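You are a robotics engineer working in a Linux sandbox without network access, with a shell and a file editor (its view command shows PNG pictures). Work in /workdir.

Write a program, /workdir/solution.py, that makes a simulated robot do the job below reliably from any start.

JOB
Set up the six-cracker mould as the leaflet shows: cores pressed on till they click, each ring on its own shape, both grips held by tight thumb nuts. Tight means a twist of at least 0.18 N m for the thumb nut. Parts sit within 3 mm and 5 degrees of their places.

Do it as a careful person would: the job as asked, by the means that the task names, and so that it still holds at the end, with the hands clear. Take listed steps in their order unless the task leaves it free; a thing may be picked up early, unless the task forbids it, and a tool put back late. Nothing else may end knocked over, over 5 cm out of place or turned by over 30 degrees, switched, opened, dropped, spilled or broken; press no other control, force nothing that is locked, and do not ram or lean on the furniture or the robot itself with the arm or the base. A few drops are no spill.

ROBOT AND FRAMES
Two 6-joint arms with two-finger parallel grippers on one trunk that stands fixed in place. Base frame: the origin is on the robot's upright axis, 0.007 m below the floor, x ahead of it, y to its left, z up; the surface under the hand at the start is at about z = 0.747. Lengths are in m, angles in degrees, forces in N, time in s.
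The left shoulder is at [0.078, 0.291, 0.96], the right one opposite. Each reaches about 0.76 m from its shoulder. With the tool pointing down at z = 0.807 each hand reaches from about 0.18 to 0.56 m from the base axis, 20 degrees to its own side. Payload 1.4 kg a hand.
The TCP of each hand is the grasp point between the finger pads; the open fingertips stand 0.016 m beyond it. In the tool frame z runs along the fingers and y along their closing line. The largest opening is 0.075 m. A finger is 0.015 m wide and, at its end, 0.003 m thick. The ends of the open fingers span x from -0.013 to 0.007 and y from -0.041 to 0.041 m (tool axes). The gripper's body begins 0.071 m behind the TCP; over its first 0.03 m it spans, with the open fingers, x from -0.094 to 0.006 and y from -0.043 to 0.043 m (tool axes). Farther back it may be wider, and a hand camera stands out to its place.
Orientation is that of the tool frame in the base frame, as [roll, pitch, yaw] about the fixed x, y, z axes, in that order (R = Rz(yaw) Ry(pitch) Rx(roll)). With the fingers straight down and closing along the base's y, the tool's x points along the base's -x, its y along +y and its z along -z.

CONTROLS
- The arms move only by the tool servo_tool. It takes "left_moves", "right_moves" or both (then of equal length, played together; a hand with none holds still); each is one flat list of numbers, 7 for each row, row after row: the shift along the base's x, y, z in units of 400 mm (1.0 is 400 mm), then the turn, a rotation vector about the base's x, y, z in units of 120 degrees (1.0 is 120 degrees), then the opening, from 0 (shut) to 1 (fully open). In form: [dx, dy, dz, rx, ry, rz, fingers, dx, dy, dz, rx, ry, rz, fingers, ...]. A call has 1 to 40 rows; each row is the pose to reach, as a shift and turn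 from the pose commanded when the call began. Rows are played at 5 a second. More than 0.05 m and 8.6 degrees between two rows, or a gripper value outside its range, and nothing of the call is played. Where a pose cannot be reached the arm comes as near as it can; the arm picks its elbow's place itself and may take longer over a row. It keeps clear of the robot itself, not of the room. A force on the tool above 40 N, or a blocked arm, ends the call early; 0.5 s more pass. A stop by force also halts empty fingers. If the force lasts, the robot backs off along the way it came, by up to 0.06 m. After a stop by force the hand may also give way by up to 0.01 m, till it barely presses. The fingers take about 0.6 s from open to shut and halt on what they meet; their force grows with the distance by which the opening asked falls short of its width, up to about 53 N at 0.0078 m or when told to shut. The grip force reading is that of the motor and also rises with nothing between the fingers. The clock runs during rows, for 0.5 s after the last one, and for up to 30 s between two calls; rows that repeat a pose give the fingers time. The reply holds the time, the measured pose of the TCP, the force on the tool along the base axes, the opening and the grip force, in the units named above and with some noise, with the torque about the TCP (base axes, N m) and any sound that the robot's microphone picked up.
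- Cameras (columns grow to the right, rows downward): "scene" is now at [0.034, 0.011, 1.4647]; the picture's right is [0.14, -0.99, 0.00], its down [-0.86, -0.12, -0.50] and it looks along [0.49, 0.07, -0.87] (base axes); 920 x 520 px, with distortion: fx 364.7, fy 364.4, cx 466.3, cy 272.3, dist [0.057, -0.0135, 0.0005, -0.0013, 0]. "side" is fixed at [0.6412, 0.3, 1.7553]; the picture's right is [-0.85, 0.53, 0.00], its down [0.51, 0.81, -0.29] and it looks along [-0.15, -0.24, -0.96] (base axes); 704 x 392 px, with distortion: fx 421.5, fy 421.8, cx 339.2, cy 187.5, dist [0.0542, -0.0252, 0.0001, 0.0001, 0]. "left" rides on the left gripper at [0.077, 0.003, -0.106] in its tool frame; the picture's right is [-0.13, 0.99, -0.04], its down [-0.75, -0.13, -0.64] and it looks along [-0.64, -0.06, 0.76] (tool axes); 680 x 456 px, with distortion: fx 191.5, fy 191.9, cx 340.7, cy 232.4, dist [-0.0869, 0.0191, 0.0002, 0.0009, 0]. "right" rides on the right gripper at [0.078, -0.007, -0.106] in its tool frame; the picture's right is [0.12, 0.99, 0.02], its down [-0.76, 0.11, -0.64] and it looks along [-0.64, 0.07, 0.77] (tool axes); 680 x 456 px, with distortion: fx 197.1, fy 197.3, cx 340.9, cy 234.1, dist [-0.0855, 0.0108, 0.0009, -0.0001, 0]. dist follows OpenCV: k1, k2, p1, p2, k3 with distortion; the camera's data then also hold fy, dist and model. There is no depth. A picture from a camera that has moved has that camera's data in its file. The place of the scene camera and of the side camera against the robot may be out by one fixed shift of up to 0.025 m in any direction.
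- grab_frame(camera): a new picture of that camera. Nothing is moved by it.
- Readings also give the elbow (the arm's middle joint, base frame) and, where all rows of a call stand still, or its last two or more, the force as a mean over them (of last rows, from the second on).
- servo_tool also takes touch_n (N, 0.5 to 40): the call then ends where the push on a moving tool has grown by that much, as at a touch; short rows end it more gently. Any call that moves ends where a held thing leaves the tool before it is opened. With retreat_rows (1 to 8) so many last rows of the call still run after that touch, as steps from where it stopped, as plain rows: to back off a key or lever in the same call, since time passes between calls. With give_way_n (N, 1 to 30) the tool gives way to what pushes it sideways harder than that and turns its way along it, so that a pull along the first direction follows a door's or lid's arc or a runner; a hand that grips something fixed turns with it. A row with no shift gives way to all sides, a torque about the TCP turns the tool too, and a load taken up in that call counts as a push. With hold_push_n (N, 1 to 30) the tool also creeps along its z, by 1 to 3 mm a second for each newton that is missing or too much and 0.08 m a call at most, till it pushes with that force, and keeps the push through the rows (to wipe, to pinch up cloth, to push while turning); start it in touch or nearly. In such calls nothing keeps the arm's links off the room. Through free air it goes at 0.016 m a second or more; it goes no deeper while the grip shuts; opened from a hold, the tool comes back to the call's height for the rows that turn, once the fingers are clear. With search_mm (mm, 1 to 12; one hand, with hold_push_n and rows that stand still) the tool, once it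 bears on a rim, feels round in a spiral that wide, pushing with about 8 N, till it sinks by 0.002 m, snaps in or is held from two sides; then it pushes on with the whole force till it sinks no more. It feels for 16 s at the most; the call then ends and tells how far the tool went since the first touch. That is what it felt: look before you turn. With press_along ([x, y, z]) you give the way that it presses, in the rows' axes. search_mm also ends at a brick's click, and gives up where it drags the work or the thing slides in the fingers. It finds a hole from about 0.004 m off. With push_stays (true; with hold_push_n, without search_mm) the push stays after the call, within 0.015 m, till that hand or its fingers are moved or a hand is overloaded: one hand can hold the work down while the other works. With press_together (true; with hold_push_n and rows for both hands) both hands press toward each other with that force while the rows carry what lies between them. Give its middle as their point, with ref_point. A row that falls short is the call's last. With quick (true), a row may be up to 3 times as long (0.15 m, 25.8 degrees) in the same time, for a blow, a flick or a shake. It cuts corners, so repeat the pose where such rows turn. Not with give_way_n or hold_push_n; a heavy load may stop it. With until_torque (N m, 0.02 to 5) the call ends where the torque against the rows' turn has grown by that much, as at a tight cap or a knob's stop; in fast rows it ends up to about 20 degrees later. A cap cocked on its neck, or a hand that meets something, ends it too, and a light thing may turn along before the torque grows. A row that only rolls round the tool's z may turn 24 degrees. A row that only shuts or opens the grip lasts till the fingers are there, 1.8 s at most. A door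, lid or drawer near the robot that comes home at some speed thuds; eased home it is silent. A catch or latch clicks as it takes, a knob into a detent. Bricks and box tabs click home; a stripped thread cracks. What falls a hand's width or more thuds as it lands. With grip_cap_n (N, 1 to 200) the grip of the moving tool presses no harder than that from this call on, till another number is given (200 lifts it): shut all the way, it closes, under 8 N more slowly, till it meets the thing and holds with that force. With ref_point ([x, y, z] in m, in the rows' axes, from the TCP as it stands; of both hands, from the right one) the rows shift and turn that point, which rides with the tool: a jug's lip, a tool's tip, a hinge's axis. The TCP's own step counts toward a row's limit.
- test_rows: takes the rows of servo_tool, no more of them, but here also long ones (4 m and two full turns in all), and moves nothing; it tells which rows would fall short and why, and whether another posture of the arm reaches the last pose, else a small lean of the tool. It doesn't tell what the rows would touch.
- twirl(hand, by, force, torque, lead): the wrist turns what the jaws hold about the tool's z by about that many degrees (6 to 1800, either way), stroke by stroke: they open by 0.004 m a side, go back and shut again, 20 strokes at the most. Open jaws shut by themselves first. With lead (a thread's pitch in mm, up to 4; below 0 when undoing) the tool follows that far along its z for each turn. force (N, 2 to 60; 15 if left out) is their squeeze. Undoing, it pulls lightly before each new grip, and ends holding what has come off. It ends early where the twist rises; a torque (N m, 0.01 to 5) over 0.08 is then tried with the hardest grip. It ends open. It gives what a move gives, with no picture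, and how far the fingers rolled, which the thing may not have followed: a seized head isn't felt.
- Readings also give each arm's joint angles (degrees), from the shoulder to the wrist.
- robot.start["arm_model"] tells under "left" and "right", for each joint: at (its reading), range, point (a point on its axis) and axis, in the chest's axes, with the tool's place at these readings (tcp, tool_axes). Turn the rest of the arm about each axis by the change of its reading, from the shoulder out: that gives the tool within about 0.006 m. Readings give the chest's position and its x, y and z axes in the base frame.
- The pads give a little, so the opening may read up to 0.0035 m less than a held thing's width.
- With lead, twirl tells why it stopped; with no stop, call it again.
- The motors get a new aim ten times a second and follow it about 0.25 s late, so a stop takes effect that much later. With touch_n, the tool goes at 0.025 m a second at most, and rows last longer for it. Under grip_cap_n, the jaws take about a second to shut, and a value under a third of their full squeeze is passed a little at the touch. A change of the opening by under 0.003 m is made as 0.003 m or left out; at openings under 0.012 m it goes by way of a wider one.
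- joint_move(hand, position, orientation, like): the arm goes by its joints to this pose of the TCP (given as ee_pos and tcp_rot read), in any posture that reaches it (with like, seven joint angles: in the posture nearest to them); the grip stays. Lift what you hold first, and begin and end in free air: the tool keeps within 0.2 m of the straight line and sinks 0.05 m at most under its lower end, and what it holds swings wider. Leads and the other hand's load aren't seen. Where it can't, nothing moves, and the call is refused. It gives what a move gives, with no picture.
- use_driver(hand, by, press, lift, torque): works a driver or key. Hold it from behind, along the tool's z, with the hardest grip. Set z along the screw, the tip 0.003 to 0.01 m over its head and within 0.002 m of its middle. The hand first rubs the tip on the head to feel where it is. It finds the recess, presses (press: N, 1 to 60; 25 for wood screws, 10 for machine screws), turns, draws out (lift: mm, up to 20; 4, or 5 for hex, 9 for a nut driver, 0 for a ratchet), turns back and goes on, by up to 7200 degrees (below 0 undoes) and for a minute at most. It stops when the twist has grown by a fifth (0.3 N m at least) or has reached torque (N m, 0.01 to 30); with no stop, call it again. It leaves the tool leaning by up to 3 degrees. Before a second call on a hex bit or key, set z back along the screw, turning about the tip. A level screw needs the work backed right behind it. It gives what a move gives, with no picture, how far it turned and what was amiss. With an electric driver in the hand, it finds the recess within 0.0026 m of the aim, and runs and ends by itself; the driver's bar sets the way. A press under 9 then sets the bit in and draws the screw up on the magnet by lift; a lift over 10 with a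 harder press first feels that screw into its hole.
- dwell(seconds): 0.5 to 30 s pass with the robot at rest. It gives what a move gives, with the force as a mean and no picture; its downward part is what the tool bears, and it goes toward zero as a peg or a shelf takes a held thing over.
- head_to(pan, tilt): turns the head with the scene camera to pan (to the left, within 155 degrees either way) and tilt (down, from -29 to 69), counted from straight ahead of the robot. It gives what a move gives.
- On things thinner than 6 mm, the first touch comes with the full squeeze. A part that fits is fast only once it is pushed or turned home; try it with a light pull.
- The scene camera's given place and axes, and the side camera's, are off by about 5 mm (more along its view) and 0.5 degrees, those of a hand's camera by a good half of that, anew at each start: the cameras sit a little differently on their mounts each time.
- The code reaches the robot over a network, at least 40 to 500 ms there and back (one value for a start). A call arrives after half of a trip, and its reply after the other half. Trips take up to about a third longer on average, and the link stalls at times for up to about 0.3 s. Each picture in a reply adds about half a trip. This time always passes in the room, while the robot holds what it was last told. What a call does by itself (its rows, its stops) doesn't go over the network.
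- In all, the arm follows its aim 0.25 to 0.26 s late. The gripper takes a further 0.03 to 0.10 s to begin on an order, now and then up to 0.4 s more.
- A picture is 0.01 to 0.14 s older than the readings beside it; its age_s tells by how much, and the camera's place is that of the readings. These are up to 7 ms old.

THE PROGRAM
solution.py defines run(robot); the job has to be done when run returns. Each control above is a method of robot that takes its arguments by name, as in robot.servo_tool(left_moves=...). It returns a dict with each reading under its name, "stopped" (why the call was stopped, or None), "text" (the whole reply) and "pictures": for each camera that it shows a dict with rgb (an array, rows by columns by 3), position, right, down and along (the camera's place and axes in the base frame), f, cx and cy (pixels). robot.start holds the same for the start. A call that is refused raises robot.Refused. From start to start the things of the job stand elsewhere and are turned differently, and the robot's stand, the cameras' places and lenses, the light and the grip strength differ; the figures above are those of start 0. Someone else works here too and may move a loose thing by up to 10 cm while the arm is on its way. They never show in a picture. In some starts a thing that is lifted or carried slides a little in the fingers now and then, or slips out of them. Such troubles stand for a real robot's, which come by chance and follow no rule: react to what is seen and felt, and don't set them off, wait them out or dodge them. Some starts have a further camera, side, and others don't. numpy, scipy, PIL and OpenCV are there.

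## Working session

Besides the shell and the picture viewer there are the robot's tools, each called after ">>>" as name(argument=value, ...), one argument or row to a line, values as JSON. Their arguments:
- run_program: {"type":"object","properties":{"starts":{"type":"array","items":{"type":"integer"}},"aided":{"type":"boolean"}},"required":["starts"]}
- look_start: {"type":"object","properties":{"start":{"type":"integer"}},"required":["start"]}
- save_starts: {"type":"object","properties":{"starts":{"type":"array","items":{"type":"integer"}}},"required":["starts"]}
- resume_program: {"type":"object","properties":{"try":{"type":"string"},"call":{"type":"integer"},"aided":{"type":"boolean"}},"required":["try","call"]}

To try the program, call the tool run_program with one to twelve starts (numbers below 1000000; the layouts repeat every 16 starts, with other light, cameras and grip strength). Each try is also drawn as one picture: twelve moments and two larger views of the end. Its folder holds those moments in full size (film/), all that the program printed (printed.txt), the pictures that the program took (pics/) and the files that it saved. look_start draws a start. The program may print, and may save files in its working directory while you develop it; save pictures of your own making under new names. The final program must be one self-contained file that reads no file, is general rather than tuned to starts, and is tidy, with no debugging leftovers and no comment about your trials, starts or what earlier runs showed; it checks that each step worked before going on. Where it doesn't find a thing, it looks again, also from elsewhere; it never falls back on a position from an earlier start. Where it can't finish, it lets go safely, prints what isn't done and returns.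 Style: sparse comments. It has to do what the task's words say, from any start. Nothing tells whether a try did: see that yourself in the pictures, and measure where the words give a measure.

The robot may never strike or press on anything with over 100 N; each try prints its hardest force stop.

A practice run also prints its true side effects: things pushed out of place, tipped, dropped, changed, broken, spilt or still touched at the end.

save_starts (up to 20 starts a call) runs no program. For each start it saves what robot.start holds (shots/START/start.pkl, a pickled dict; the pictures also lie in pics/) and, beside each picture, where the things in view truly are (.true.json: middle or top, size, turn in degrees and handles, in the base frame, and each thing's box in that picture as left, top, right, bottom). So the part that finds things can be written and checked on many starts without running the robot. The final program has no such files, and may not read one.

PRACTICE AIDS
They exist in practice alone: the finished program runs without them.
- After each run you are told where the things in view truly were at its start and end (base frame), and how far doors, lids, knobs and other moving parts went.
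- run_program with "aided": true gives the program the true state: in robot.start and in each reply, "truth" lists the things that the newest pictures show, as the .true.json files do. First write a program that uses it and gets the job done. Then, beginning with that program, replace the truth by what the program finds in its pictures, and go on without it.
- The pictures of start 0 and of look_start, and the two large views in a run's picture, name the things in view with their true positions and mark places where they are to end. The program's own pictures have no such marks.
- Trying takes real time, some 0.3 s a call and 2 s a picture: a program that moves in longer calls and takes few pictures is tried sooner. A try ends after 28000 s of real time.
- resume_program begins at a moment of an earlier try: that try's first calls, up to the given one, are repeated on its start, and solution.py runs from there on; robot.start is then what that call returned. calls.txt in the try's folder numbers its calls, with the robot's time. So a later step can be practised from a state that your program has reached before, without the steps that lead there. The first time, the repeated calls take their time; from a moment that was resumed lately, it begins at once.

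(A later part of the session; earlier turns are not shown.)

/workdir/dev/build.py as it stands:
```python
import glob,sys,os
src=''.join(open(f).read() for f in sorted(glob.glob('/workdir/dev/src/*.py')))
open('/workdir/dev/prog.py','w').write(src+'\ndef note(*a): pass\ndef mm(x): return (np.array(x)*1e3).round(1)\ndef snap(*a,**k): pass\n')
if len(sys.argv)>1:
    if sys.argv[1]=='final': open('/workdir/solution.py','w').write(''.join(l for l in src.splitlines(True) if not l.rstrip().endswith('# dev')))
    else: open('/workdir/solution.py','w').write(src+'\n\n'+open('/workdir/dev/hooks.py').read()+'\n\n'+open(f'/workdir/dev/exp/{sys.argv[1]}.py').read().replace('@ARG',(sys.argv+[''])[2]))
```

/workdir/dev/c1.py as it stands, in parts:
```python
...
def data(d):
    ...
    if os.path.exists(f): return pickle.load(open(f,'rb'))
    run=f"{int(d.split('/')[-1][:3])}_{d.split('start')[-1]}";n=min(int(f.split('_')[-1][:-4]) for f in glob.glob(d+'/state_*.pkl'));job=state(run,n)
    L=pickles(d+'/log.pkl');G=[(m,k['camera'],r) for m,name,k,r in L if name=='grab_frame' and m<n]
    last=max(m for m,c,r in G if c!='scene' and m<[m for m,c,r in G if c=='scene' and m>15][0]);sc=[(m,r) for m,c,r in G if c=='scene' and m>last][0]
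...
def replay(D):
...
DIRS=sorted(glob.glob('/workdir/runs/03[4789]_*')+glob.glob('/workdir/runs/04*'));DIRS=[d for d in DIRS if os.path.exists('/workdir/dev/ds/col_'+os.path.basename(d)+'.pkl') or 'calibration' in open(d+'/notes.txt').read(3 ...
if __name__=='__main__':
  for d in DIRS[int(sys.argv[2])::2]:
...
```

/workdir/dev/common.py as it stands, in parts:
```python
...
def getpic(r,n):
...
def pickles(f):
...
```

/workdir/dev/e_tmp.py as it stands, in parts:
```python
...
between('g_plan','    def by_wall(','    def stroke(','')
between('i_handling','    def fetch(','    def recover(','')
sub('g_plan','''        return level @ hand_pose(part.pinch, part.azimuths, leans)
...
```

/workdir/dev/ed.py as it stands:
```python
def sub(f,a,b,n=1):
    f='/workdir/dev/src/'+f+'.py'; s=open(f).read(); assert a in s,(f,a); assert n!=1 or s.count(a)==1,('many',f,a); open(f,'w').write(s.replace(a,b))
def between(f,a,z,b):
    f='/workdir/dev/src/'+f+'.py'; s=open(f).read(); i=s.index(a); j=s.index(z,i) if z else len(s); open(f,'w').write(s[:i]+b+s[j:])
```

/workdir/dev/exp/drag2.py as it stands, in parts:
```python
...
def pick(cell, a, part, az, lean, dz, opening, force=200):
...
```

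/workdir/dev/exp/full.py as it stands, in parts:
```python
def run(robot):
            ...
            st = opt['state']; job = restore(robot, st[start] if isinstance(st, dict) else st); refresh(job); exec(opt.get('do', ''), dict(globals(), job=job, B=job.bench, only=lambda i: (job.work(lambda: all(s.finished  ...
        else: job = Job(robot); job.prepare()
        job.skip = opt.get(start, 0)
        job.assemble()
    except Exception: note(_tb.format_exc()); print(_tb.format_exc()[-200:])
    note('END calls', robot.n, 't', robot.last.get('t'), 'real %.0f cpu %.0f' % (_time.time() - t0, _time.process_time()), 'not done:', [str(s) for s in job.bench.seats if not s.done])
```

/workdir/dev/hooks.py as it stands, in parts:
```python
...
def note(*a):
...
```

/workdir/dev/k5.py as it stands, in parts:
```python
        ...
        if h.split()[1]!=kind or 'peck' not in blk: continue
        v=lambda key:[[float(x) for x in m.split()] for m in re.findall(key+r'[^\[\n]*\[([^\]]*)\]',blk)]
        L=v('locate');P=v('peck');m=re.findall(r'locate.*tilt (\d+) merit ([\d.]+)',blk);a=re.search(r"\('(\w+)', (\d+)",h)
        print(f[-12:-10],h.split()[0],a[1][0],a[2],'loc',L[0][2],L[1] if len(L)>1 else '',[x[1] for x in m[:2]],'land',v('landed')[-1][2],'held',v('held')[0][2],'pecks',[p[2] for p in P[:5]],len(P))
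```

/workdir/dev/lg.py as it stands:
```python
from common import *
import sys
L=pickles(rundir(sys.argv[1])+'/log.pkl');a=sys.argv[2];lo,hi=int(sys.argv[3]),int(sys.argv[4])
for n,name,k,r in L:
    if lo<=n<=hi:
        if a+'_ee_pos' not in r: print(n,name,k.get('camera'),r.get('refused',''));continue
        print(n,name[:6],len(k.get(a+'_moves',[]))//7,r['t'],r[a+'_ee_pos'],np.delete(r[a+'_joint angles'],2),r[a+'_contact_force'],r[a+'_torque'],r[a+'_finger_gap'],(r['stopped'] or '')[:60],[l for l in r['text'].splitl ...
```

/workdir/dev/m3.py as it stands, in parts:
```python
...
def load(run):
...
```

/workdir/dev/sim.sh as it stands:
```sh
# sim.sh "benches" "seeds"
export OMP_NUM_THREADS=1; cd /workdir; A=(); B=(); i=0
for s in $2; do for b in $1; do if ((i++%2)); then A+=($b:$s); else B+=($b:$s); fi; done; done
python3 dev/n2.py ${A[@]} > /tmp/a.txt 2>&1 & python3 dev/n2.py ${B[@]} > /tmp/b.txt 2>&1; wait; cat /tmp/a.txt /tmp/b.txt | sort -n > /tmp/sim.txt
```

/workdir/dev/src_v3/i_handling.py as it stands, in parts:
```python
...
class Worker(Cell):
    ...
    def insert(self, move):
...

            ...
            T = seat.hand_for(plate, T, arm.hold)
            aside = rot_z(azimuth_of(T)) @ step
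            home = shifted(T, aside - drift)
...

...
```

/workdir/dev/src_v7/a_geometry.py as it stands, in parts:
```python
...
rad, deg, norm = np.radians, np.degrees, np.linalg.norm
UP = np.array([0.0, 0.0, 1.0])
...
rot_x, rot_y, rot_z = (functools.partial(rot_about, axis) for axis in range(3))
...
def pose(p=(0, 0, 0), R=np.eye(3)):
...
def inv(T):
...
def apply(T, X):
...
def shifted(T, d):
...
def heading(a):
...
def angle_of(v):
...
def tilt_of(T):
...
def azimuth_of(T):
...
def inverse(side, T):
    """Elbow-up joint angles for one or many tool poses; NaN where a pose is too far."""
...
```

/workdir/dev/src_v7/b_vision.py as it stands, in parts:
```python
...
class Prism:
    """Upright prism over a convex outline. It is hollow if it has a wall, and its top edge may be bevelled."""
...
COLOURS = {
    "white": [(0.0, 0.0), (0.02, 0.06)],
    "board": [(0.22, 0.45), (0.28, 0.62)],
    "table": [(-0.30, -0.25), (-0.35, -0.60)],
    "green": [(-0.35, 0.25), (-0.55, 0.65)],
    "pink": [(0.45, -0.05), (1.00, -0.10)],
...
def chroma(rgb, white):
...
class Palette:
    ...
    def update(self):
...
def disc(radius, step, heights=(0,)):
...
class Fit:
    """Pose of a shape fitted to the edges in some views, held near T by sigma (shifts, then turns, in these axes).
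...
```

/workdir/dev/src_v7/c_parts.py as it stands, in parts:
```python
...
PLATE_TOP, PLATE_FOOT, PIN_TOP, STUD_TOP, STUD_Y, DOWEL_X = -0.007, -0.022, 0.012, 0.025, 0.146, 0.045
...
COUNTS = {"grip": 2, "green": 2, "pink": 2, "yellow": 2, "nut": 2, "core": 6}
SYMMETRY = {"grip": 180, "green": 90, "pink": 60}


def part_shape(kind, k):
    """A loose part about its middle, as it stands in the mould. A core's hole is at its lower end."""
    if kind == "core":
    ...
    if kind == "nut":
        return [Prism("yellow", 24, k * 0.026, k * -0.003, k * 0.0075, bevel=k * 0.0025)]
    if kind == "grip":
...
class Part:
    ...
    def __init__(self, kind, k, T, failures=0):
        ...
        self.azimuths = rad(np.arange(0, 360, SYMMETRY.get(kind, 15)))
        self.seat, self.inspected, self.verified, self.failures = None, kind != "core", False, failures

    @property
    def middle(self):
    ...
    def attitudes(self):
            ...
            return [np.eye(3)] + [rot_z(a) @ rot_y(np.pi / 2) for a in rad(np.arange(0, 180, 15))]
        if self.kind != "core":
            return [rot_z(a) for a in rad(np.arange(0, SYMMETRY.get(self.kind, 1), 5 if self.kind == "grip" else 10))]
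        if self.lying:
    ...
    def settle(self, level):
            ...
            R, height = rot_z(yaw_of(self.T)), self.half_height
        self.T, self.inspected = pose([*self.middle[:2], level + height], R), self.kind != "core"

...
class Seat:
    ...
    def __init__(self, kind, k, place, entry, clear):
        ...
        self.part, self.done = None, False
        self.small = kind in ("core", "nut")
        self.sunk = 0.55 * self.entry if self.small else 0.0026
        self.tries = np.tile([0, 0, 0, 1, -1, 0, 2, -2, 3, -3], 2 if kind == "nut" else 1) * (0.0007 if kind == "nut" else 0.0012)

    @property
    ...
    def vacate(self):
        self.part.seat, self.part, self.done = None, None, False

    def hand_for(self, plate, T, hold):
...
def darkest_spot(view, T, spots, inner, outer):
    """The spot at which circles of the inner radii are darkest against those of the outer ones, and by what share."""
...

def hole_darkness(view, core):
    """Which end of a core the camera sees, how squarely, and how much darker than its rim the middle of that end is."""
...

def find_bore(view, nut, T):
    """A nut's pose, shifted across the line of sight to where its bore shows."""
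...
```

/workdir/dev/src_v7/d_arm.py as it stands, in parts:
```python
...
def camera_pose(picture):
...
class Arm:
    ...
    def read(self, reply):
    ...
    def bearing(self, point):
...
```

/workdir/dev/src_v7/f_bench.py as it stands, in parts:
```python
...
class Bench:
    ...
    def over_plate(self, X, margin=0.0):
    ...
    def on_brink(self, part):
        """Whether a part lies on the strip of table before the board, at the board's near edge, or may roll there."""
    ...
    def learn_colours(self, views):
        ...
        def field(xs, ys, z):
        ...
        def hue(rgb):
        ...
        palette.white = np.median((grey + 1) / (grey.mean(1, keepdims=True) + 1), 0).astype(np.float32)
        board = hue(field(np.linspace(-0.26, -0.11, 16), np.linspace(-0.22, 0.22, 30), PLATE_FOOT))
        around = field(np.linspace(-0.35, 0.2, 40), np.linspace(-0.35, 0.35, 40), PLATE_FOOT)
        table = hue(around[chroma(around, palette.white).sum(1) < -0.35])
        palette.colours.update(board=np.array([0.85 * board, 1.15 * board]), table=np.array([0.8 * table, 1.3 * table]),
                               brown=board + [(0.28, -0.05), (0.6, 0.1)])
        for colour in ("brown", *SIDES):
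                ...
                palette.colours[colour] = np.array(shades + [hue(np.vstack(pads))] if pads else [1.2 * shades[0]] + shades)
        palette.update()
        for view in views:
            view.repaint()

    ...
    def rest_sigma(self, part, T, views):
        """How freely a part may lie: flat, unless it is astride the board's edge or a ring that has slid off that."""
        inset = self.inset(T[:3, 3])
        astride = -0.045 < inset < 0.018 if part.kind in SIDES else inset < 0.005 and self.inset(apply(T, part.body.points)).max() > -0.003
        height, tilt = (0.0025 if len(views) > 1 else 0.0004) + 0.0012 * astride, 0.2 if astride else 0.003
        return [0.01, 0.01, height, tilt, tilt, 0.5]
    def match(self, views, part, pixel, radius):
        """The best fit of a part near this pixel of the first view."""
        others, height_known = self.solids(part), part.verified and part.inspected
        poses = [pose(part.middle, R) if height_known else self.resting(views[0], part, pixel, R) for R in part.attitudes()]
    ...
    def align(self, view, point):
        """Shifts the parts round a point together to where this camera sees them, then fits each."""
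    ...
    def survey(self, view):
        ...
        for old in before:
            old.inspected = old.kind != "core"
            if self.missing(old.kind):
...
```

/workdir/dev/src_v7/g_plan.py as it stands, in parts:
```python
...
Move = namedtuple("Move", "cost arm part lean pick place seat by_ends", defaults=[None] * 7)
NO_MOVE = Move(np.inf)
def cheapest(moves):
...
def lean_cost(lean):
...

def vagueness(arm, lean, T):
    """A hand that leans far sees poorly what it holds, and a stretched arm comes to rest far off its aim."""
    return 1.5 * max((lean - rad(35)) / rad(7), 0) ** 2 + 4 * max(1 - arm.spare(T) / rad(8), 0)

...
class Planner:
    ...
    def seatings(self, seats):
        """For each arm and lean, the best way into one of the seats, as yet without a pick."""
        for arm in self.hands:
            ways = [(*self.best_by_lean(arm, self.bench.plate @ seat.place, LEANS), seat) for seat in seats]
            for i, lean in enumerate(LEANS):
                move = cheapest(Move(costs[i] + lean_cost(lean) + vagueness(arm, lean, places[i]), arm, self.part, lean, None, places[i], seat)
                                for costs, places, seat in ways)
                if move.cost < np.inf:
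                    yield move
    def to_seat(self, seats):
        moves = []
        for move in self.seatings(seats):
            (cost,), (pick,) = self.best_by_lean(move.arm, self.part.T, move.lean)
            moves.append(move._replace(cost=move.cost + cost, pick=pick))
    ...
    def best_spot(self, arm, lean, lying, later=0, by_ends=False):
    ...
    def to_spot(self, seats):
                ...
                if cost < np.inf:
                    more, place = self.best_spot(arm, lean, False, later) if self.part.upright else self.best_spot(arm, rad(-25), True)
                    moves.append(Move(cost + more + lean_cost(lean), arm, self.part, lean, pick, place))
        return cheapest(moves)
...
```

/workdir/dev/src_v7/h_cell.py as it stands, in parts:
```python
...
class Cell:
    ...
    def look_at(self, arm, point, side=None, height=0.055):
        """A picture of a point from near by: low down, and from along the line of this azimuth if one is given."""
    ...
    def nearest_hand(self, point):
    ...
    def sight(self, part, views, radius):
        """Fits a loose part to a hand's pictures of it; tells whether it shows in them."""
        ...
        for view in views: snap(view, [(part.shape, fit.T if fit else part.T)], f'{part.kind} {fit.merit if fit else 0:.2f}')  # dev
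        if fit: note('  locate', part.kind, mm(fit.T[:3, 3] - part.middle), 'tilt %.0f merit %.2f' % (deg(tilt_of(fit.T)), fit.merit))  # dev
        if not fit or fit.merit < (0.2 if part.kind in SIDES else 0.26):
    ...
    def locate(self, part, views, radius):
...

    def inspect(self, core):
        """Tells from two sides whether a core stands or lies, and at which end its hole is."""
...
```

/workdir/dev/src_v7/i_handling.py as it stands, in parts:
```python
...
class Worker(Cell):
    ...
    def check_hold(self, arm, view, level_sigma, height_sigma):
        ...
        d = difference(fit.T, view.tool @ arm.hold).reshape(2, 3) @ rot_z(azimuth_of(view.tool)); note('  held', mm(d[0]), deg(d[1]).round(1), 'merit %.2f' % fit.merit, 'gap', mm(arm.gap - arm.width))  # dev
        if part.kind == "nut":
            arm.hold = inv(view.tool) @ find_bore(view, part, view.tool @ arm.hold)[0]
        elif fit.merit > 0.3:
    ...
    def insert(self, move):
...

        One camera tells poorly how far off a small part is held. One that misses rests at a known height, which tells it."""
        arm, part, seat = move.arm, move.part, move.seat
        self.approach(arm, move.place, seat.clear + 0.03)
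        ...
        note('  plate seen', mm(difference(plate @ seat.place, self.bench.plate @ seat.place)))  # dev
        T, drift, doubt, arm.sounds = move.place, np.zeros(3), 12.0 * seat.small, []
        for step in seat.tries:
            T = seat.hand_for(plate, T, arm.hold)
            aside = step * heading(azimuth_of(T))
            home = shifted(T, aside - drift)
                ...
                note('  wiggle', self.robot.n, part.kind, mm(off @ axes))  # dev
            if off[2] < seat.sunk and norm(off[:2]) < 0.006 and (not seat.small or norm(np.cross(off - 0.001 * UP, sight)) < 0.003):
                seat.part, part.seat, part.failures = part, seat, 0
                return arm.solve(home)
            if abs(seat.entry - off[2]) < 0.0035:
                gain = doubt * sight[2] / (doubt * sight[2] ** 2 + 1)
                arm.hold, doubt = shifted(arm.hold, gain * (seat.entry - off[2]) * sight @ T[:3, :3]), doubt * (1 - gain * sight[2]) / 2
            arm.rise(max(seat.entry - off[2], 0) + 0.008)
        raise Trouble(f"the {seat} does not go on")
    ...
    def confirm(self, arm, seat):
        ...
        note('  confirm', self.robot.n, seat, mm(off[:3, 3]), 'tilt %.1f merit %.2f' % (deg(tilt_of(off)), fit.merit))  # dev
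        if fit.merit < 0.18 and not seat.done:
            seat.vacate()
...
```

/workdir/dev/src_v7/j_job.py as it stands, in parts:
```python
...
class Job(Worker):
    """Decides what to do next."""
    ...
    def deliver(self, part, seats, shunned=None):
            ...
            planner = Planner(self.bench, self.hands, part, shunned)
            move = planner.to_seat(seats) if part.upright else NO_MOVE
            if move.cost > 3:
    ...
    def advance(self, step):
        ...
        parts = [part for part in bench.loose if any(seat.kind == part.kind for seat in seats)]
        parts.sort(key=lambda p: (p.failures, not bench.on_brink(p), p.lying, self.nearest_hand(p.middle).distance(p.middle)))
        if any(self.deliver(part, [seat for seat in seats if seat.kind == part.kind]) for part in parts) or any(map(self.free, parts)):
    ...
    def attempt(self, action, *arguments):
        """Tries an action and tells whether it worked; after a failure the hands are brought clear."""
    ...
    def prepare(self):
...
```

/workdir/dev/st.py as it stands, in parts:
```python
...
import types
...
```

```bash
cd /workdir/dev && cat > cb.sh <<'EOF'
#!/bin/bash
cd /workdir; python3 dev/build.py >/dev/null; (python3 dev/c1.py bench 0 > /tmp/a0 2>&1 & python3 dev/c1.py bench 1 > /tmp/a1 2>&1; wait); cat /tmp/a0 /tmp/a1 | sort > /tmp/cb.txt
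python3 - <<'E'
import numpy as np,re
L=open('/tmp/cb.txt').read().strip().split('\n')
print('; '.join(l.split('|')[0] for l in L if 'missed  extra  ' not in l))
A=np.array([[float(x) for x in re.findall(r'-?\d\.\d\d|nan',l)] for l in L if '|' in l]);np.set_printoptions(precision=2,suppress=True)
print('mean',np.nanmean(A,0));print('p10 ',np.nanpercentile(A,10,axis=0))
E
EOF
grep -n "solution" build.py | head -3; time bash cb.sh; python3 - <<'EOF'
from ed import *
sub('f_bench','''        board = hue(field(np.linspace(-0.26, -0.11, 16), np.linspace(-0.22, 0.22, 30), PLATE_FOOT))
''','''        wood = chroma(field(np.linspace(-0.26, -0.095, 35), np.linspace(-0.22, 0.22, 70), PLATE_FOOT), palette.white)
        board = np.median(wood, 0)
        wood = wood[wood[:, 1] > 0.5 * board[1]]
        grip = np.median(wood[wood[:, 0] > np.percentile(wood[:, 0], 92)], 0)
''')
sub('f_bench','brown=board + [(0.28, -0.05), (0.6, 0.1)])','brown=np.maximum(grip, board + [0.15, -0.15]) + [(0, 0), (0.25, 0.05)])')
EOF
bash cb.sh
```

```text
5:    if sys.argv[1]=='final': open('/workdir/solution.py','w').write(''.join(l for l in src.splitlines(True) if not l.rstrip().endswith('# dev')))
6:    else: open('/workdir/solution.py','w').write(src+'\n\n'+open('/workdir/dev/hooks.py').read()+'\n\n'+open(f'/workdir/dev/exp/{sys.argv[1]}.py').read().replace('@ARG',(sys.argv+[''])[2]))
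34_66 missed green,nut extra nut ; 34_68 missed nut extra  ; 34_72 missed core extra core ; 37_80 missed grip,grip,nut,nut extra  ; 37_82 missed green,nut extra  ; 37_85 missed nut extra  
mean [0.92 0.85 0.94 0.7  0.63 0.85 0.76 0.66 0.78]
p10  [0.93 0.77 0.9  0.59 0.51 0.74 0.68 0.43 0.58]
34_66 missed green,nut extra nut ; 34_68 missed nut extra  ; 34_72 missed core extra core ; 37_80 missed nut,nut extra  ; 37_82 missed green,nut extra  ; 37_85 missed nut extra  
mean [0.96 0.85 0.94 0.7  0.63 0.85 0.76 0.66 0.77]
p10  [0.93 0.76 0.9  0.59 0.51 0.73 0.67 0.44 0.58]
real	0m48.844s
user	1m25.392s
sys	0m0.892s
```

```bash
cd /workdir/dev && python3 - <<'EOF'
from ed import *
sub('f_bench','''        palette.update()
        for view in views:
''','''        brass = board + (0.0, 0.55) * (palette.colours["yellow"][-2] - board) - (0.04, 0)
        palette.colours["yellow"] = np.vstack([palette.colours["yellow"], brass])
        palette.update()
        for view in views:
''')
sub('f_bench','''table=np.array([0.8 * table, 1.3 * table]),
                               brown=''','''table=np.array([0.8 * table, 1.3 * table]),
                               yellow=np.array(COLOURS["yellow"]), brown=''')
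EOF
for s in 0.7 0.55 0.42; do sed -i -E "s/board \+ \(0.0, [0-9.]+\) \*/board + (0.0, $s) */" src/f_bench.py; echo $s; bash cb.sh; done
```

```text
0.7
34_66 missed green,nut extra nut ; 34_72 missed core extra core ; 37_82 missed green,nut extra  
mean [0.96 0.85 0.94 0.72 0.66 0.88 0.76 0.68 0.79]
p10  [0.93 0.76 0.9  0.51 0.52 0.79 0.69 0.48 0.62]
0.55
34_66 missed green,nut extra nut ; 34_72 missed core extra core ; 37_82 missed green,nut extra nut 
mean [0.96 0.85 0.94 0.71 0.67 0.88 0.76 0.7  0.81]
p10  [0.93 0.76 0.9  0.49 0.51 0.82 0.68 0.52 0.69]
0.42
34_66 missed green,nut extra nut ; 34_72 missed core extra core ; 37_82 missed green,nut extra nut 
mean [0.96 0.85 0.94 0.72 0.67 0.85 0.74 0.72 0.83]
p10  [0.93 0.76 0.9  0.51 0.54 0.81 0.66 0.52 0.75]
```

```bash
cd /workdir && sed -i -E "s/board \+ \(0.0, [0-9.]+\) \*/board + (0.0, 0.6) */" dev/src/f_bench.py; grep -n "left the tool\|slipped" runs/034_start7[19]/notes.txt runs/031_start12/notes.txt | cut -c6-90; grep -B7 "left the tool\|slipped" runs/034_start79/notes.txt | cut -c1-100 | grep "MOVE\|held"; echo; echo "large in-hand shifts:"; python3 - <<'EOF'
import re,glob
for f in sorted(glob.glob('/workdir/runs/03[47]_*/notes.txt')):
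    o=[]
    for blk in open(f).read().split('MOVE ')[1:]:
        H=re.findall(r'held \[([^\]]*)\] \[([^\]]*)\] merit ([-\d.]+) gap ([-\d.]+)',blk)
        if len(H)>1:
            d=[float(x) for x in H[1][0].split()]
            if max(map(abs,d))>1.8 or abs(float(H[1][3])-float(H[0][3]))>.35: o.append(f"{blk.split()[0]} {blk.split()[1]} {d[0]},{d[2]} g{float(H[1][3])-float(H[0][3]):.1f}")
    if o: print(f[15:25],'; '.join(o)[:200])
EOF
```

```text
034_start71/notes.txt:447:TROUBLE 841 stopped in row 5 (right hand): the held thing l
034_start79/notes.txt:506:TROUBLE 939 stopped in row 2 (right hand): the held thing l
031_start12/notes.txt:589:TROUBLE 955 stopped in row 5 (right hand): the held thing l
TROUBLE 939 stopped in row 2 (right hand): the held thing left the tool; the commanded pose is now t

large in-hand shifts:
34_start68 600 nut -0.4,-4.7 g-0.2
34_start71 619 green -0.2,2.3 g0.0; 640 green -0.2,-2.6 g-0.3; 850 nut -0.3,-4.3 g0.0
34_start74 668 grip -0.2,-3.3 g-0.3
34_start78 243 core 0.3,1.9 g0.0; 375 core -0.1,-2.0 g0.0
34_start79 809 nut -0.1,-1.9 g0.0
37_start82 571 nut 0.2,2.1 g0.0
37_start85 222 core 0.3,2.4 g0.0
37_start86 628 nut -0.1,-2.2 g0.0; 720 nut 0.3,3.4 g0.0
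37_start88 104 nut -0.3,-1.9 g0.0
37_start89 419 green 0.0,-0.0 g-0.4; 739 nut -0.1,-1.4 g-0.4; 765 nut 0.3,3.7 g0.0
```

```bash
cd /workdir && for x in 034_start71:447 034_start79:506 031_start12:589; do f=runs/${x%:*}/notes.txt; n=${x#*:}; sed -n "$((n-3)),${n}p" $f | sed -E "s/\[ +/[/g; s/  +/ /g; s/the held thing.*one//" | cut -c1-130; done; python3 dev/lg.py 34_71 right 839 842 | cut -c1-140;  python3 dev/tr.py 34_71 nut 836 850; python3 dev/tr.py 31_12 nut 950 975; python3 dev/ms.py 5 37_89:729-753:nut,held 34_71:836-866:nut,held
```

```text
 landed [-3.2 -0.9 2.6] opening 46.5
 locate nut [-0.3 -0.2 0.3] tilt 0 merit 0.58
 landed [0.6 0.4 0. ] opening 46.5
TROUBLE 841 stopped in row 5 (right hand):  ['advance', '<genexpr>', 'deliver', 'take', 'rise', 'servo']
 stroke 925 1799.0 [1.1 -6.1 -2.7] twist 0.09 
 grip 929 [0.3 1.7 -1.1] 24.4 twist -0.03
 stroke 930 1884.0 [-3.1 0.2 -4.6] twist -0.02 stopped in row 14 
TROUBLE 939 stopped in row 2 (right hand):  ['advance', 'tighten', 'twist_tight', 'servo']
 landed [-3.2 0.6 1.2] opening 44.7
 locate nut [-0.9 -0. 1.2] tilt 0 merit 0.86
 landed [-0.4 -0.1 -0.7] opening 44.7
TROUBLE 955 stopped in row 5 (right hand):  ['advance', 'deliver', 'take', 'rise', 'servo']
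839 grab_frame right 
840 servo_ 3 1502.3 [0.4365, -0.1866, 0.7711] [ 16.4  28.2 125.3  -4.4  89.5   1.6] [1.1, 0.2, 1.9] [0.04, -0.01, 0.03] 0.025  []
841 servo_ 5 1504.3 [0.4346, -0.1883, 0.8078] [ 15.   22.7 121.8   6.6  85.8  -1.1] [-0.8, 0.8, -1.6] [-0.05, -0.05, -0.02] 0.0 stopped in r
842 dwell 0 1505.5 [0.4343, -0.1879, 0.8072] [ 15.1  22.8 121.8   6.5  85.9  -1. ] [0.2, 1.0, -0.4] [-0.02, -0.05, -0.02] 0.0  []
849 thu [ 446 -229  752] y-65 t180
963 thu [ 404 -356  753] y-150 t180
```

View /workdir/dev/t.png

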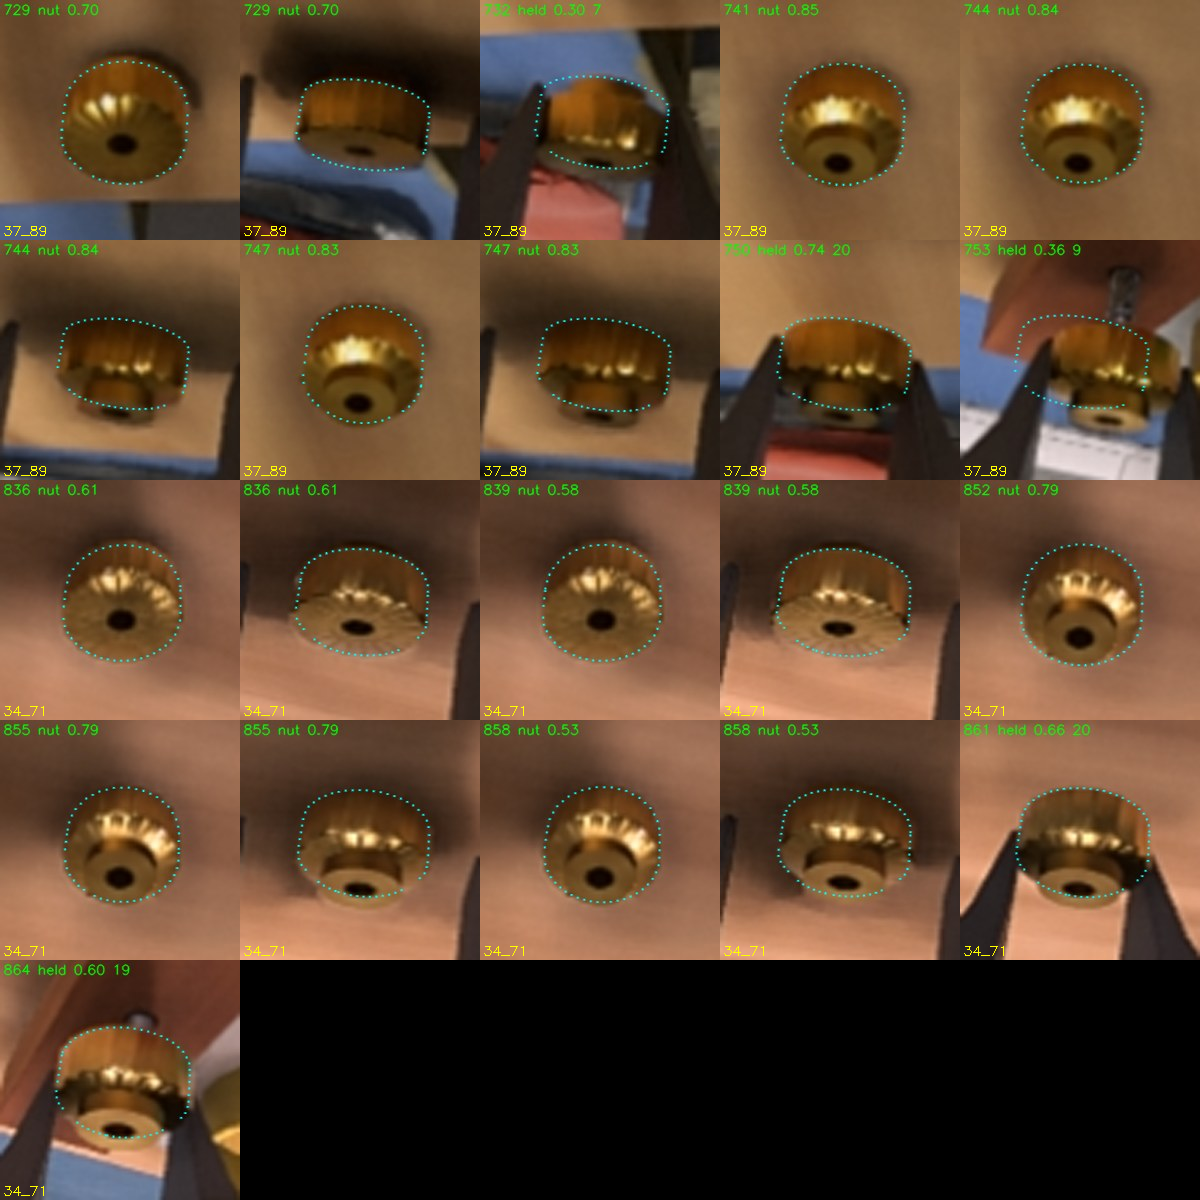

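```bash
cd /workdir; python3 dev/build.py >/dev/null; cat > dev/c2.py <<'EOF'
# nut picks: data set
from c1 import *
import re
def picks():
    f='/workdir/dev/ds/nutpicks.pkl'
    if os.path.exists(f): return pickle.load(open(f,'rb'))
    out=[]
    for d in DIRS:
        run=f"{int(d.split('/')[-1][:3])}_{d.split('start')[-1]}";L=pickles(d+'/log.pkl');S=sorted(int(f.split('_')[-1][:-4]) for f in glob.glob(d+'/state_*.pkl'))
        for blk in open(d+'/notes.txt').read().split('MOVE ')[1:]:
            h=blk.split('\n')[0];n=int(h.split()[0]);blk=blk.split('TROUBLE')[0]
            if h.split()[1]!='nut' or 'landed' not in blk: continue
            v=lambda key:np.array([[float(x) for x in m.split()] for m in re.findall(key+r'[^\[\n]*\[([^\]]*)\]',blk)])
            nl=len(v('landed'));G=[(m,k['camera'],r) for m,name,k,r in L if name=='grab_frame' and m>n][:nl+2]
            p0=np.array([float(x) for x in h.split('[')[1].split(']')[0].split()]);P=v('peck')
            if p0[2]>785: continue
            tr=[t for t in G[0][2]['truth'] if 'nut' in t['name']];tilt=min(tr,key=lambda t:norm(p0/1e3-t['centre']))['tilt']
            z=p0[2]+v('locate')[:nl+1,2].sum();good=len(P)>1 and P[0][2]<8 or (run,n) in(('37_85',593),('37_86',628),('37_87',642))
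            out.append(dict(run=run,d=d,n=n,state=max(s for s in S if s<=n),arm=G[0][1],pics=[getpic(run,G[i][0]) for i in(0,nl)],p=(p0+v('align')[0])/1e3,tilt=tilt,old=z,true=z+6.3-P[0][2] if good and tilt<90 else np.nan))
    pickle.dump(out,open(f,'wb'));return out
f='/workdir/dev/ds/pals.pkl'
if not os.path.exists(f): pickle.dump({d:[(a.palette.white,a.palette.colours) for a in replay(data(d))[0].arms] for d in {x['d'] for x in picks()}},open(f,'wb'))
PALS=pickle.load(open(f,'rb'));X=picks()
for x in X:
    job=state(x['run'],x['state']);i=x['arm']=='right';a=job.arms[i];a.palette.white,a.palette.colours=PALS[x['d']][i];a.palette.update()
    x['views']=[a.view(p,inverse(a.side,camera_pose(p)@inv(a.mount)),0,g) for p,g in zip(x['pics'],(.075,.046))];x['B']=job.bench;job.bench.clutter=None
def shape(k,lo,bev,w,collar): return [Prism("yellow",24,k*w,k*lo,k*.0075,bevel=k*bev)]+[Prism("yellow",16,k*.0145,k*-.0075,k*lo)]*collar
if __name__=='__main__':
  t=np.array([x['true'] for x in X]);ok=~np.isnan(t);e=lambda z:'%.2f+-%.2f max %.1f'%(np.mean((z-t)[ok]),np.std((z-t)[ok]),abs(z-t)[ok].max())
  print(ok.sum(),len(X),'old',e(np.array([x['old'] for x in X])),'prior',e(np.array([x['p'][2]*1e3 for x in X])))
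  for par in [(-.003,.0025,.026,0),(-.0015,.0025,.026,0),(-.0015,.0012,.026,0),(-.003,.0012,.026,0),(-.0005,.0012,.026,0)]:
    for sg in(.0025,.0006):
        F=[Fit(x['views'],shape(x['B'].k,*par),pose(x['p']),[.01,.01,sg,.003,.003,.5],(),(6,4,3,2)) for x in X]
        print(par,sg,e(np.array([f.T[2,3]*1e3 for f in F])),'merit %.2f'%np.mean([f.merit for f in F]))
EOF
python3 dev/c2.py
```

```text
24 42 old -1.62+-1.33 max 4.3 prior -0.22+-1.56 max 4.0
(-0.003, 0.0025, 0.026, 0) 0.0025 -1.13+-1.11 max 3.0 merit 0.66
(-0.003, 0.0025, 0.026, 0) 0.0006 -0.50+-1.30 max 3.5 merit 0.61
(-0.0015, 0.0025, 0.026, 0) 0.0025 -1.65+-1.38 max 4.1 merit 0.60
(-0.0015, 0.0025, 0.026, 0) 0.0006 -0.50+-1.42 max 4.0 merit 0.56
(-0.0015, 0.0012, 0.026, 0) 0.0025 -2.02+-1.19 max 4.0 merit 0.65
(-0.0015, 0.0012, 0.026, 0) 0.0006 -0.69+-1.36 max 4.0 merit 0.58
(-0.003, 0.0012, 0.026, 0) 0.0025 -1.50+-1.03 max 3.1 merit 0.70
(-0.003, 0.0012, 0.026, 0) 0.0006 -0.65+-1.28 max 3.6 merit 0.64
(-0.0005, 0.0012, 0.026, 0) 0.0025 -2.31+-1.30 max 4.4 merit 0.61
(-0.0005, 0.0012, 0.026, 0) 0.0006 -0.64+-1.43 max 4.1 merit 0.54
```

```bash
cd /workdir && cat > dev/c3.py <<'EOF'
from c2 import *
U=[x for x in X if x['tilt']<90];t=np.array([x['true'] for x in U]);ok=~np.isnan(t);e=lambda z:'%.2f+-%.2f max %.1f'%(np.mean((z-t)[ok]),np.std((z-t)[ok]),abs(z-t)[ok].max())
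R=[]
for par in itertools.product((-.003,-.004,-.005),(.0006,.0012,.002),(.025,.026)):
    F=[Fit(x['views'],shape(x['B'].k,*par,0),pose(x['p']),[.01,.01,.002,.003,.003,.5],(),(6,4,3,2)) for x in U]
    R.append((np.mean([f.merit for f in F]),par,e(np.array([f.T[2,3]*1e3 for f in F])),np.mean([f.swell for f in F])))
for r in sorted(R)[::-1][:7]: print('%.3f'%r[0],*r[1:3],'%.2f'%r[3])
par=max(R)[1];o=[]
for x in X:
    k=x['B'].k;T=Fit(x['views'][:1],shape(k,*par,0),pose(x['p']),[.01,.01,.0004,.003,.003,.5],(),(6,4,3,2)).T
    s,dk=darkest_spot(x['views'][0],T,np.arange(.003,.017,.0005)[:,None]*UP,(0.001, 0.002), (0.0055,));o.append(f"{'I'*(x['tilt']>90)}{s[2]*1e3/k:.1f}/{dk:.1f}")
print(*o)
EOF
python3 dev/c3.py
```

```text
0.695 (-0.004, 0.0012, 0.026) -1.06+-0.99 max 2.6 -0.40
0.690 (-0.003, 0.0006, 0.026) -1.53+-0.96 max 3.3 -0.33
0.686 (-0.003, 0.0012, 0.026) -1.37+-0.99 max 3.1 -0.18
0.683 (-0.005, 0.002, 0.026) -0.63+-1.30 max 3.9 -0.41
0.682 (-0.004, 0.002, 0.026) -0.78+-1.01 max 2.6 -0.21
0.671 (-0.004, 0.0006, 0.026) -1.28+-1.04 max 2.8 -0.53
0.667 (-0.004, 0.0006, 0.025) -1.09+-1.01 max 2.5 -0.13
5.9/0.8 5.9/0.9 6.1/0.8 5.6/0.8 6.4/0.8 5.9/0.8 I10.8/0.8 3.1/0.3 6.2/0.7 6.2/0.7 6.2/0.8 6.2/0.9 5.8/0.8 6.0/0.8 6.0/0.8 6.2/0.7 6.7/0.8 5.7/0.8 6.7/0.8 6.5/0.8 6.5/0.7 6.5/0.8 7.0/0.8 7.0/0.8 6.5/0.8 6.2/0.8 6.2/0.8 5.9/0.8 5.9/0.9 3.1/0.7 6.2/0.7 6.2/0.8 5.7/0.8 6.1/0.8 I10.4/0.8 6.3/0.8 6.3/0.8 6.3/0.8 6.3/0.7 6.3/0.9 6.0/0.8 6.0/0.8
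```

```bash
cd /workdir/dev && python3 - <<'EOF'
from ed import *
sub('c_parts','''24, k * 0.026, k * -0.003, k * 0.0075, bevel=k * 0.0025)''','''24, k * 0.026, k * -0.0028, k * 0.0087, bevel=k * 0.0013)''')
sub('c_parts',"A core's hole is at its lower end.","A core's hole and a nut's collar are at the lower end.")
sub('c_parts','''        self.seat, self.inspected, self.verified, self.failures = None, kind != "core", False, failures
''','''        self.small = kind in SMALL
        self.seat, self.inspected, self.verified, self.failures = None, not self.small, False, failures
''')
sub('c_parts','''SYMMETRY = {"grip": 180, "green": 90, "pink": 60}
''','''SYMMETRY = {"grip": 180, "green": 90, "pink": 60}
SMALL = ("core", "nut")
''')
sub('c_parts','''        if self.kind != "core":
            return [rot_z(a)''','''        if not self.small:
            return [rot_z(a)''')
sub('c_parts','''level + height], R), self.kind != "core"''','''level + height], R), not self.small''')
sub('c_parts','''self.small = kind in ("core", "nut")''','''self.small = kind in SMALL''')
sub('c_parts','''        self.tries = np.tile([0, 0, 0, 1, -1, 0, 2, -2, 3, -3], 2 if kind == "nut" else 1) * (0.0007 if kind == "nut" else 0.0012)
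''','''        steps = np.outer([0, 0, 0, 1, -1, 0, 2, -2, 3, -3], [0.0012, 0, 0])
        self.tries = np.vstack([(0, 0.004, 0), 0.6 * steps, 0.6 * steps]) if kind == "nut" else steps
''')
sub('c_parts','''        self.part.seat, self.part, self.done = None, None, False
''','''        self.part.seat, self.part.inspected = None, not self.small
        self.part, self.done = None, False
''')
between('c_parts','def hole_darkness(','def find_bore(','''def squareness(view, part):
    """How squarely a camera looks at the nearer end of a part."""
    eye = apply(inv(part.T), view.eye)
    return (abs(eye[2]) - part.half_height) / norm(eye)


def is_reversed(view, part):
    """Whether a part's ends are the other way round than thought. A nut's bore shows farther out on the collar's side."""
    end, r = np.sign(apply(inv(part.T), view.eye)[2]), part.half_width
    if part.kind == "nut":
        spots = end * np.arange(0.003, 0.011, 0.0004)[:, None] * UP
        measure = abs(darkest_spot(view, part.T @ pose(part.body.centre), spots, (0.001, 0.002), (0.0055,))[0][2]) / (0.52 * r)
    else:
        measure = darkest_spot(view, part.T, disc(0.003, 0.0007, [end * part.half_height]), (0.1 * r, 0.22 * r), (0.65 * r,))[1] / 0.25
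    note('  hole', part, 'tilt %.0f cos %.2f measure %.2f' % (deg(tilt_of(part.T)), squareness(view, part), measure))  # dev
    return (measure > 1) == (end > 0)


''')
between('h_cell','    def inspect(self, core):',None,'''    def inspect(self, part):
        """Tells from two sides whether a core or a nut stands or lies, and which end is which."""
        arm = self.nearest_hand(part.middle)
        views = [self.look_at(arm, part.middle, angle_of(part.T[:, 2]) + np.pi / 2 if part.lying else arm.bearing(part.middle) + np.pi / 4)]
        self.bench.align(views[0], part.middle)
        views.append(self.look_at(arm, part.middle, azimuth_of(arm.tool) + np.pi / 2))
        self.locate(part, views, 0.008)
        if part.lying and max(squareness(view, part) for view in views) < 0.65:
            views = [self.look_at(arm, part.middle, angle_of(part.T[:, 2]), 0.04), *views]
            self.locate(part, views, 0.003)
        if is_reversed(max(views, key=lambda view: squareness(view, part) * (1 if part.lying or part.kind == "core" else -1)), part):
            part.T = part.T @ pose(2 * part.body.centre, rot_x(np.pi))
        part.inspected = True
''')
sub('f_bench','old.inspected = old.kind != "core"','old.inspected = not old.small')
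sub('f_bench','part.verified and part.inspected','part.verified and (part.inspected or self.over_plate(part.middle))')
sub('f_bench','''        height, tilt = (0.0025 if''','''        astride |= self.over_plate(T[:3, 3])
        height, tilt = (0.0025 if''')
sub('f_bench',"flat, unless it is astride the board's edge or a ring that has slid off that.","flat, unless it is on the plate or may be astride the board's edge.")
sub('i_handling','''        if part.kind == "nut":
            arm.hold''','''        if part.kind == "nut" and part.upright:
            arm.hold''')
sub('i_handling','''One that misses rests at a known height, which tells it."""''','''One that misses rests at a known height, which tells it.
        So a nut is first set down beside its stud's middle on purpose."""''')
sub('i_handling','''        T, drift, doubt, arm.sounds = move.place, np.zeros(3), 12.0 * seat.small, []
''','''        T, drift, doubt, sunk, arm.sounds = move.place, np.zeros(3), 12.0 * seat.small, seat.sunk, []
''')
sub('i_handling','aside = step * heading(azimuth_of(T))','aside = rot_z(azimuth_of(T)) @ step')
sub('i_handling','''            if off[2] < seat.sunk and norm(off[:2]) < 0.006 and (not seat.small or norm(np.cross(off - 0.001 * UP, sight)) < 0.003):
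''','''            centred = norm(off[:2]) < 0.006 and (not seat.small or norm(np.cross(off - 0.001 * UP, sight)) < 0.003)
            if centred and off[2] < sunk and not step[1]:
''')
sub('i_handling','''            if abs(seat.entry - off[2]) < 0.0035:
                gain = doubt * sight[2] / (doubt * sight[2] ** 2 + 1)
                arm.hold, doubt = shifted(arm.hold, gain * (seat.entry - off[2]) * sight @ T[:3, :3]), doubt * (1 - gain * sight[2]) / 2
''','''            if seat.small and abs(seat.entry - off[2]) < 0.0035 + step[1]:
                unexplained = (seat.entry - off[2]) / (doubt * sight[2] ** 2 + 1)
                arm.hold = shifted(arm.hold, doubt * sight[2] * unexplained * sight @ T[:3, :3])
                doubt, sunk = doubt / (doubt * sight[2] ** 2 + 1) / 2, seat.sunk - unexplained
''')
sub('i_handling','if fit.merit < 0.18 and not seat.done:','if fit.merit < (0.2 if seat.small else 0.1) and not seat.done:')
sub('g_plan','''def vagueness(arm, lean, T):''','''def vagueness(arm, part, lean, T):''')
sub('g_plan','max((lean - rad(35)) / rad(7), 0) ** 2','max((lean - rad(29 if part.kind == "nut" else 35)) / rad(7), 0) ** 2')
sub('g_plan','''                move = cheapest(Move(costs[i] + lean_cost(lean) + vagueness(arm, lean, places[i]), arm, self.part, lean, None, places[i], seat)
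                                for costs, places, seat in ways)
''','''                move = cheapest(Move(costs[i] + lean_cost(lean) + vagueness(arm, part, lean, places[i]) + norm(places[i, :3, 3] - part.middle),
                                     arm, part, lean, None, places[i], seat) for costs, places, seat in ways)
''')
sub('g_plan','''as yet without a pick."""
''','''as yet without a pick."""
        part = self.part
''')
sub('g_plan','''                    more, place = self.best_spot(arm, lean, False, later) if self.part.upright else self.best_spot(arm, rad(-25), True)
''','''                    more, place = self.best_spot(arm, lean, False, later) if self.part.upright else self.best_spot(arm, lean - swing, True)
''')
sub('g_plan','''        moves = []
        for arm in self.hands:
            leans =''','''        moves, swing = [], rad(85 if self.part.kind == "nut" else 70)
        for arm in self.hands:
            leans =''')
sub('j_job','''if part.upright else NO_MOVE''','''if part.upright and not self.bench.over_plate(part.middle) else NO_MOVE''')
sub('j_job','''(p.failures, not bench.on_brink(p), p.lying,''','''(p.failures - 3 * bench.over_plate(p.middle), not bench.on_brink(p), p.lying,
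                                 ''')
EOF
bash cb.sh; grep -n "def refresh" -A14 hooks.py | cut -c1-200
```

```text
34_66 missed green,nut extra nut ; 34_72 missed core extra core ; 37_82 missed green,nut extra nut 
mean [0.96 0.85 0.94 0.75 0.63 0.84 0.76 0.69 0.81]
p10  [0.93 0.76 0.9  0.53 0.47 0.77 0.69 0.51 0.67]
74:def refresh(job):
75-    for p in job.bench.parts:
76-        q = Part(p.kind, job.bench.k, p.T)
77-        for a, b in q.__dict__.items():
78-            if a in ('shape', 'body', 'bulk', 'pinch', 'half_height') or a not in p.__dict__: setattr(p, a, b)
79-    for pal in [job.palette] + [a.palette for a in job.arms]: pal.update()
80-    for a in job.arms: a.errors = np.r_[a.errors, np.zeros(30 - len(a.errors))]; a.__dict__.setdefault('width', 0.075)
81-    job.setbacks, job.whim = 0, np.random.default_rng(0)
82-    job.bench.__dict__.setdefault('home', job.bench.board); job.bench.__dict__.setdefault('strip', 0.04)
83-    for s, t in zip(job.bench.seats, sum(leaflet_steps(job.bench.k), [])):
84-        for a, b in t.__dict__.items():
85-            if a not in ('part', 'done'): setattr(s, a, b)
```

```bash
cd /workdir/dev && python3 - <<'EOF'
from ed import *
sub('h_cell',''' * (1 if part.lying or part.kind == "core" else -1)), part)''','''), part)''')
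s=open('exp/full.py').read()
s=s.replace("else: job = Job(robot); job.prepare()","""else: job = Job(robot); job.prepare()
        if start in opt.get('flip', ()):
            real = is_reversed; globals()['is_reversed'] = lambda v, p: real(v, p) != (p.kind == 'nut')
            nut = min((p for p in job.bench.loose if p.kind == 'nut'), key=lambda p: p.middle[1] * (-1) ** start)
            for _ in range(4):
                if not job.attempt(job.inspect, nut) or nut.upright or not job.attempt(job.deliver, nut, []): break
            globals()['is_reversed'] = real; nut.inspected = False; note('FLIPPED', robot.n)""")
open('exp/full.py','w').write(s)
EOF
cd .. && python3 dev/build.py full "{'limit':3000,'troubles':4,'flip':(80,85,86,87,89),80:2,85:2,86:2,87:2,89:2}" && timeout 400 bash dev/sim.sh "164 165 134 167 168 137 106 171 173 174 143 112 177 179" "1"; cut -c1-160 /tmp/sim.txt | grep -v " ok .s  \| ok ..s  "; grep -o "N[0-9]@[0-9]*\|t[345][05]/[0-9]*" /tmp/sim.txt | tr '\n' ' '
```

```text
t40/126 t30/112 t40/126 t35/140 t30/126 t30/154 
```

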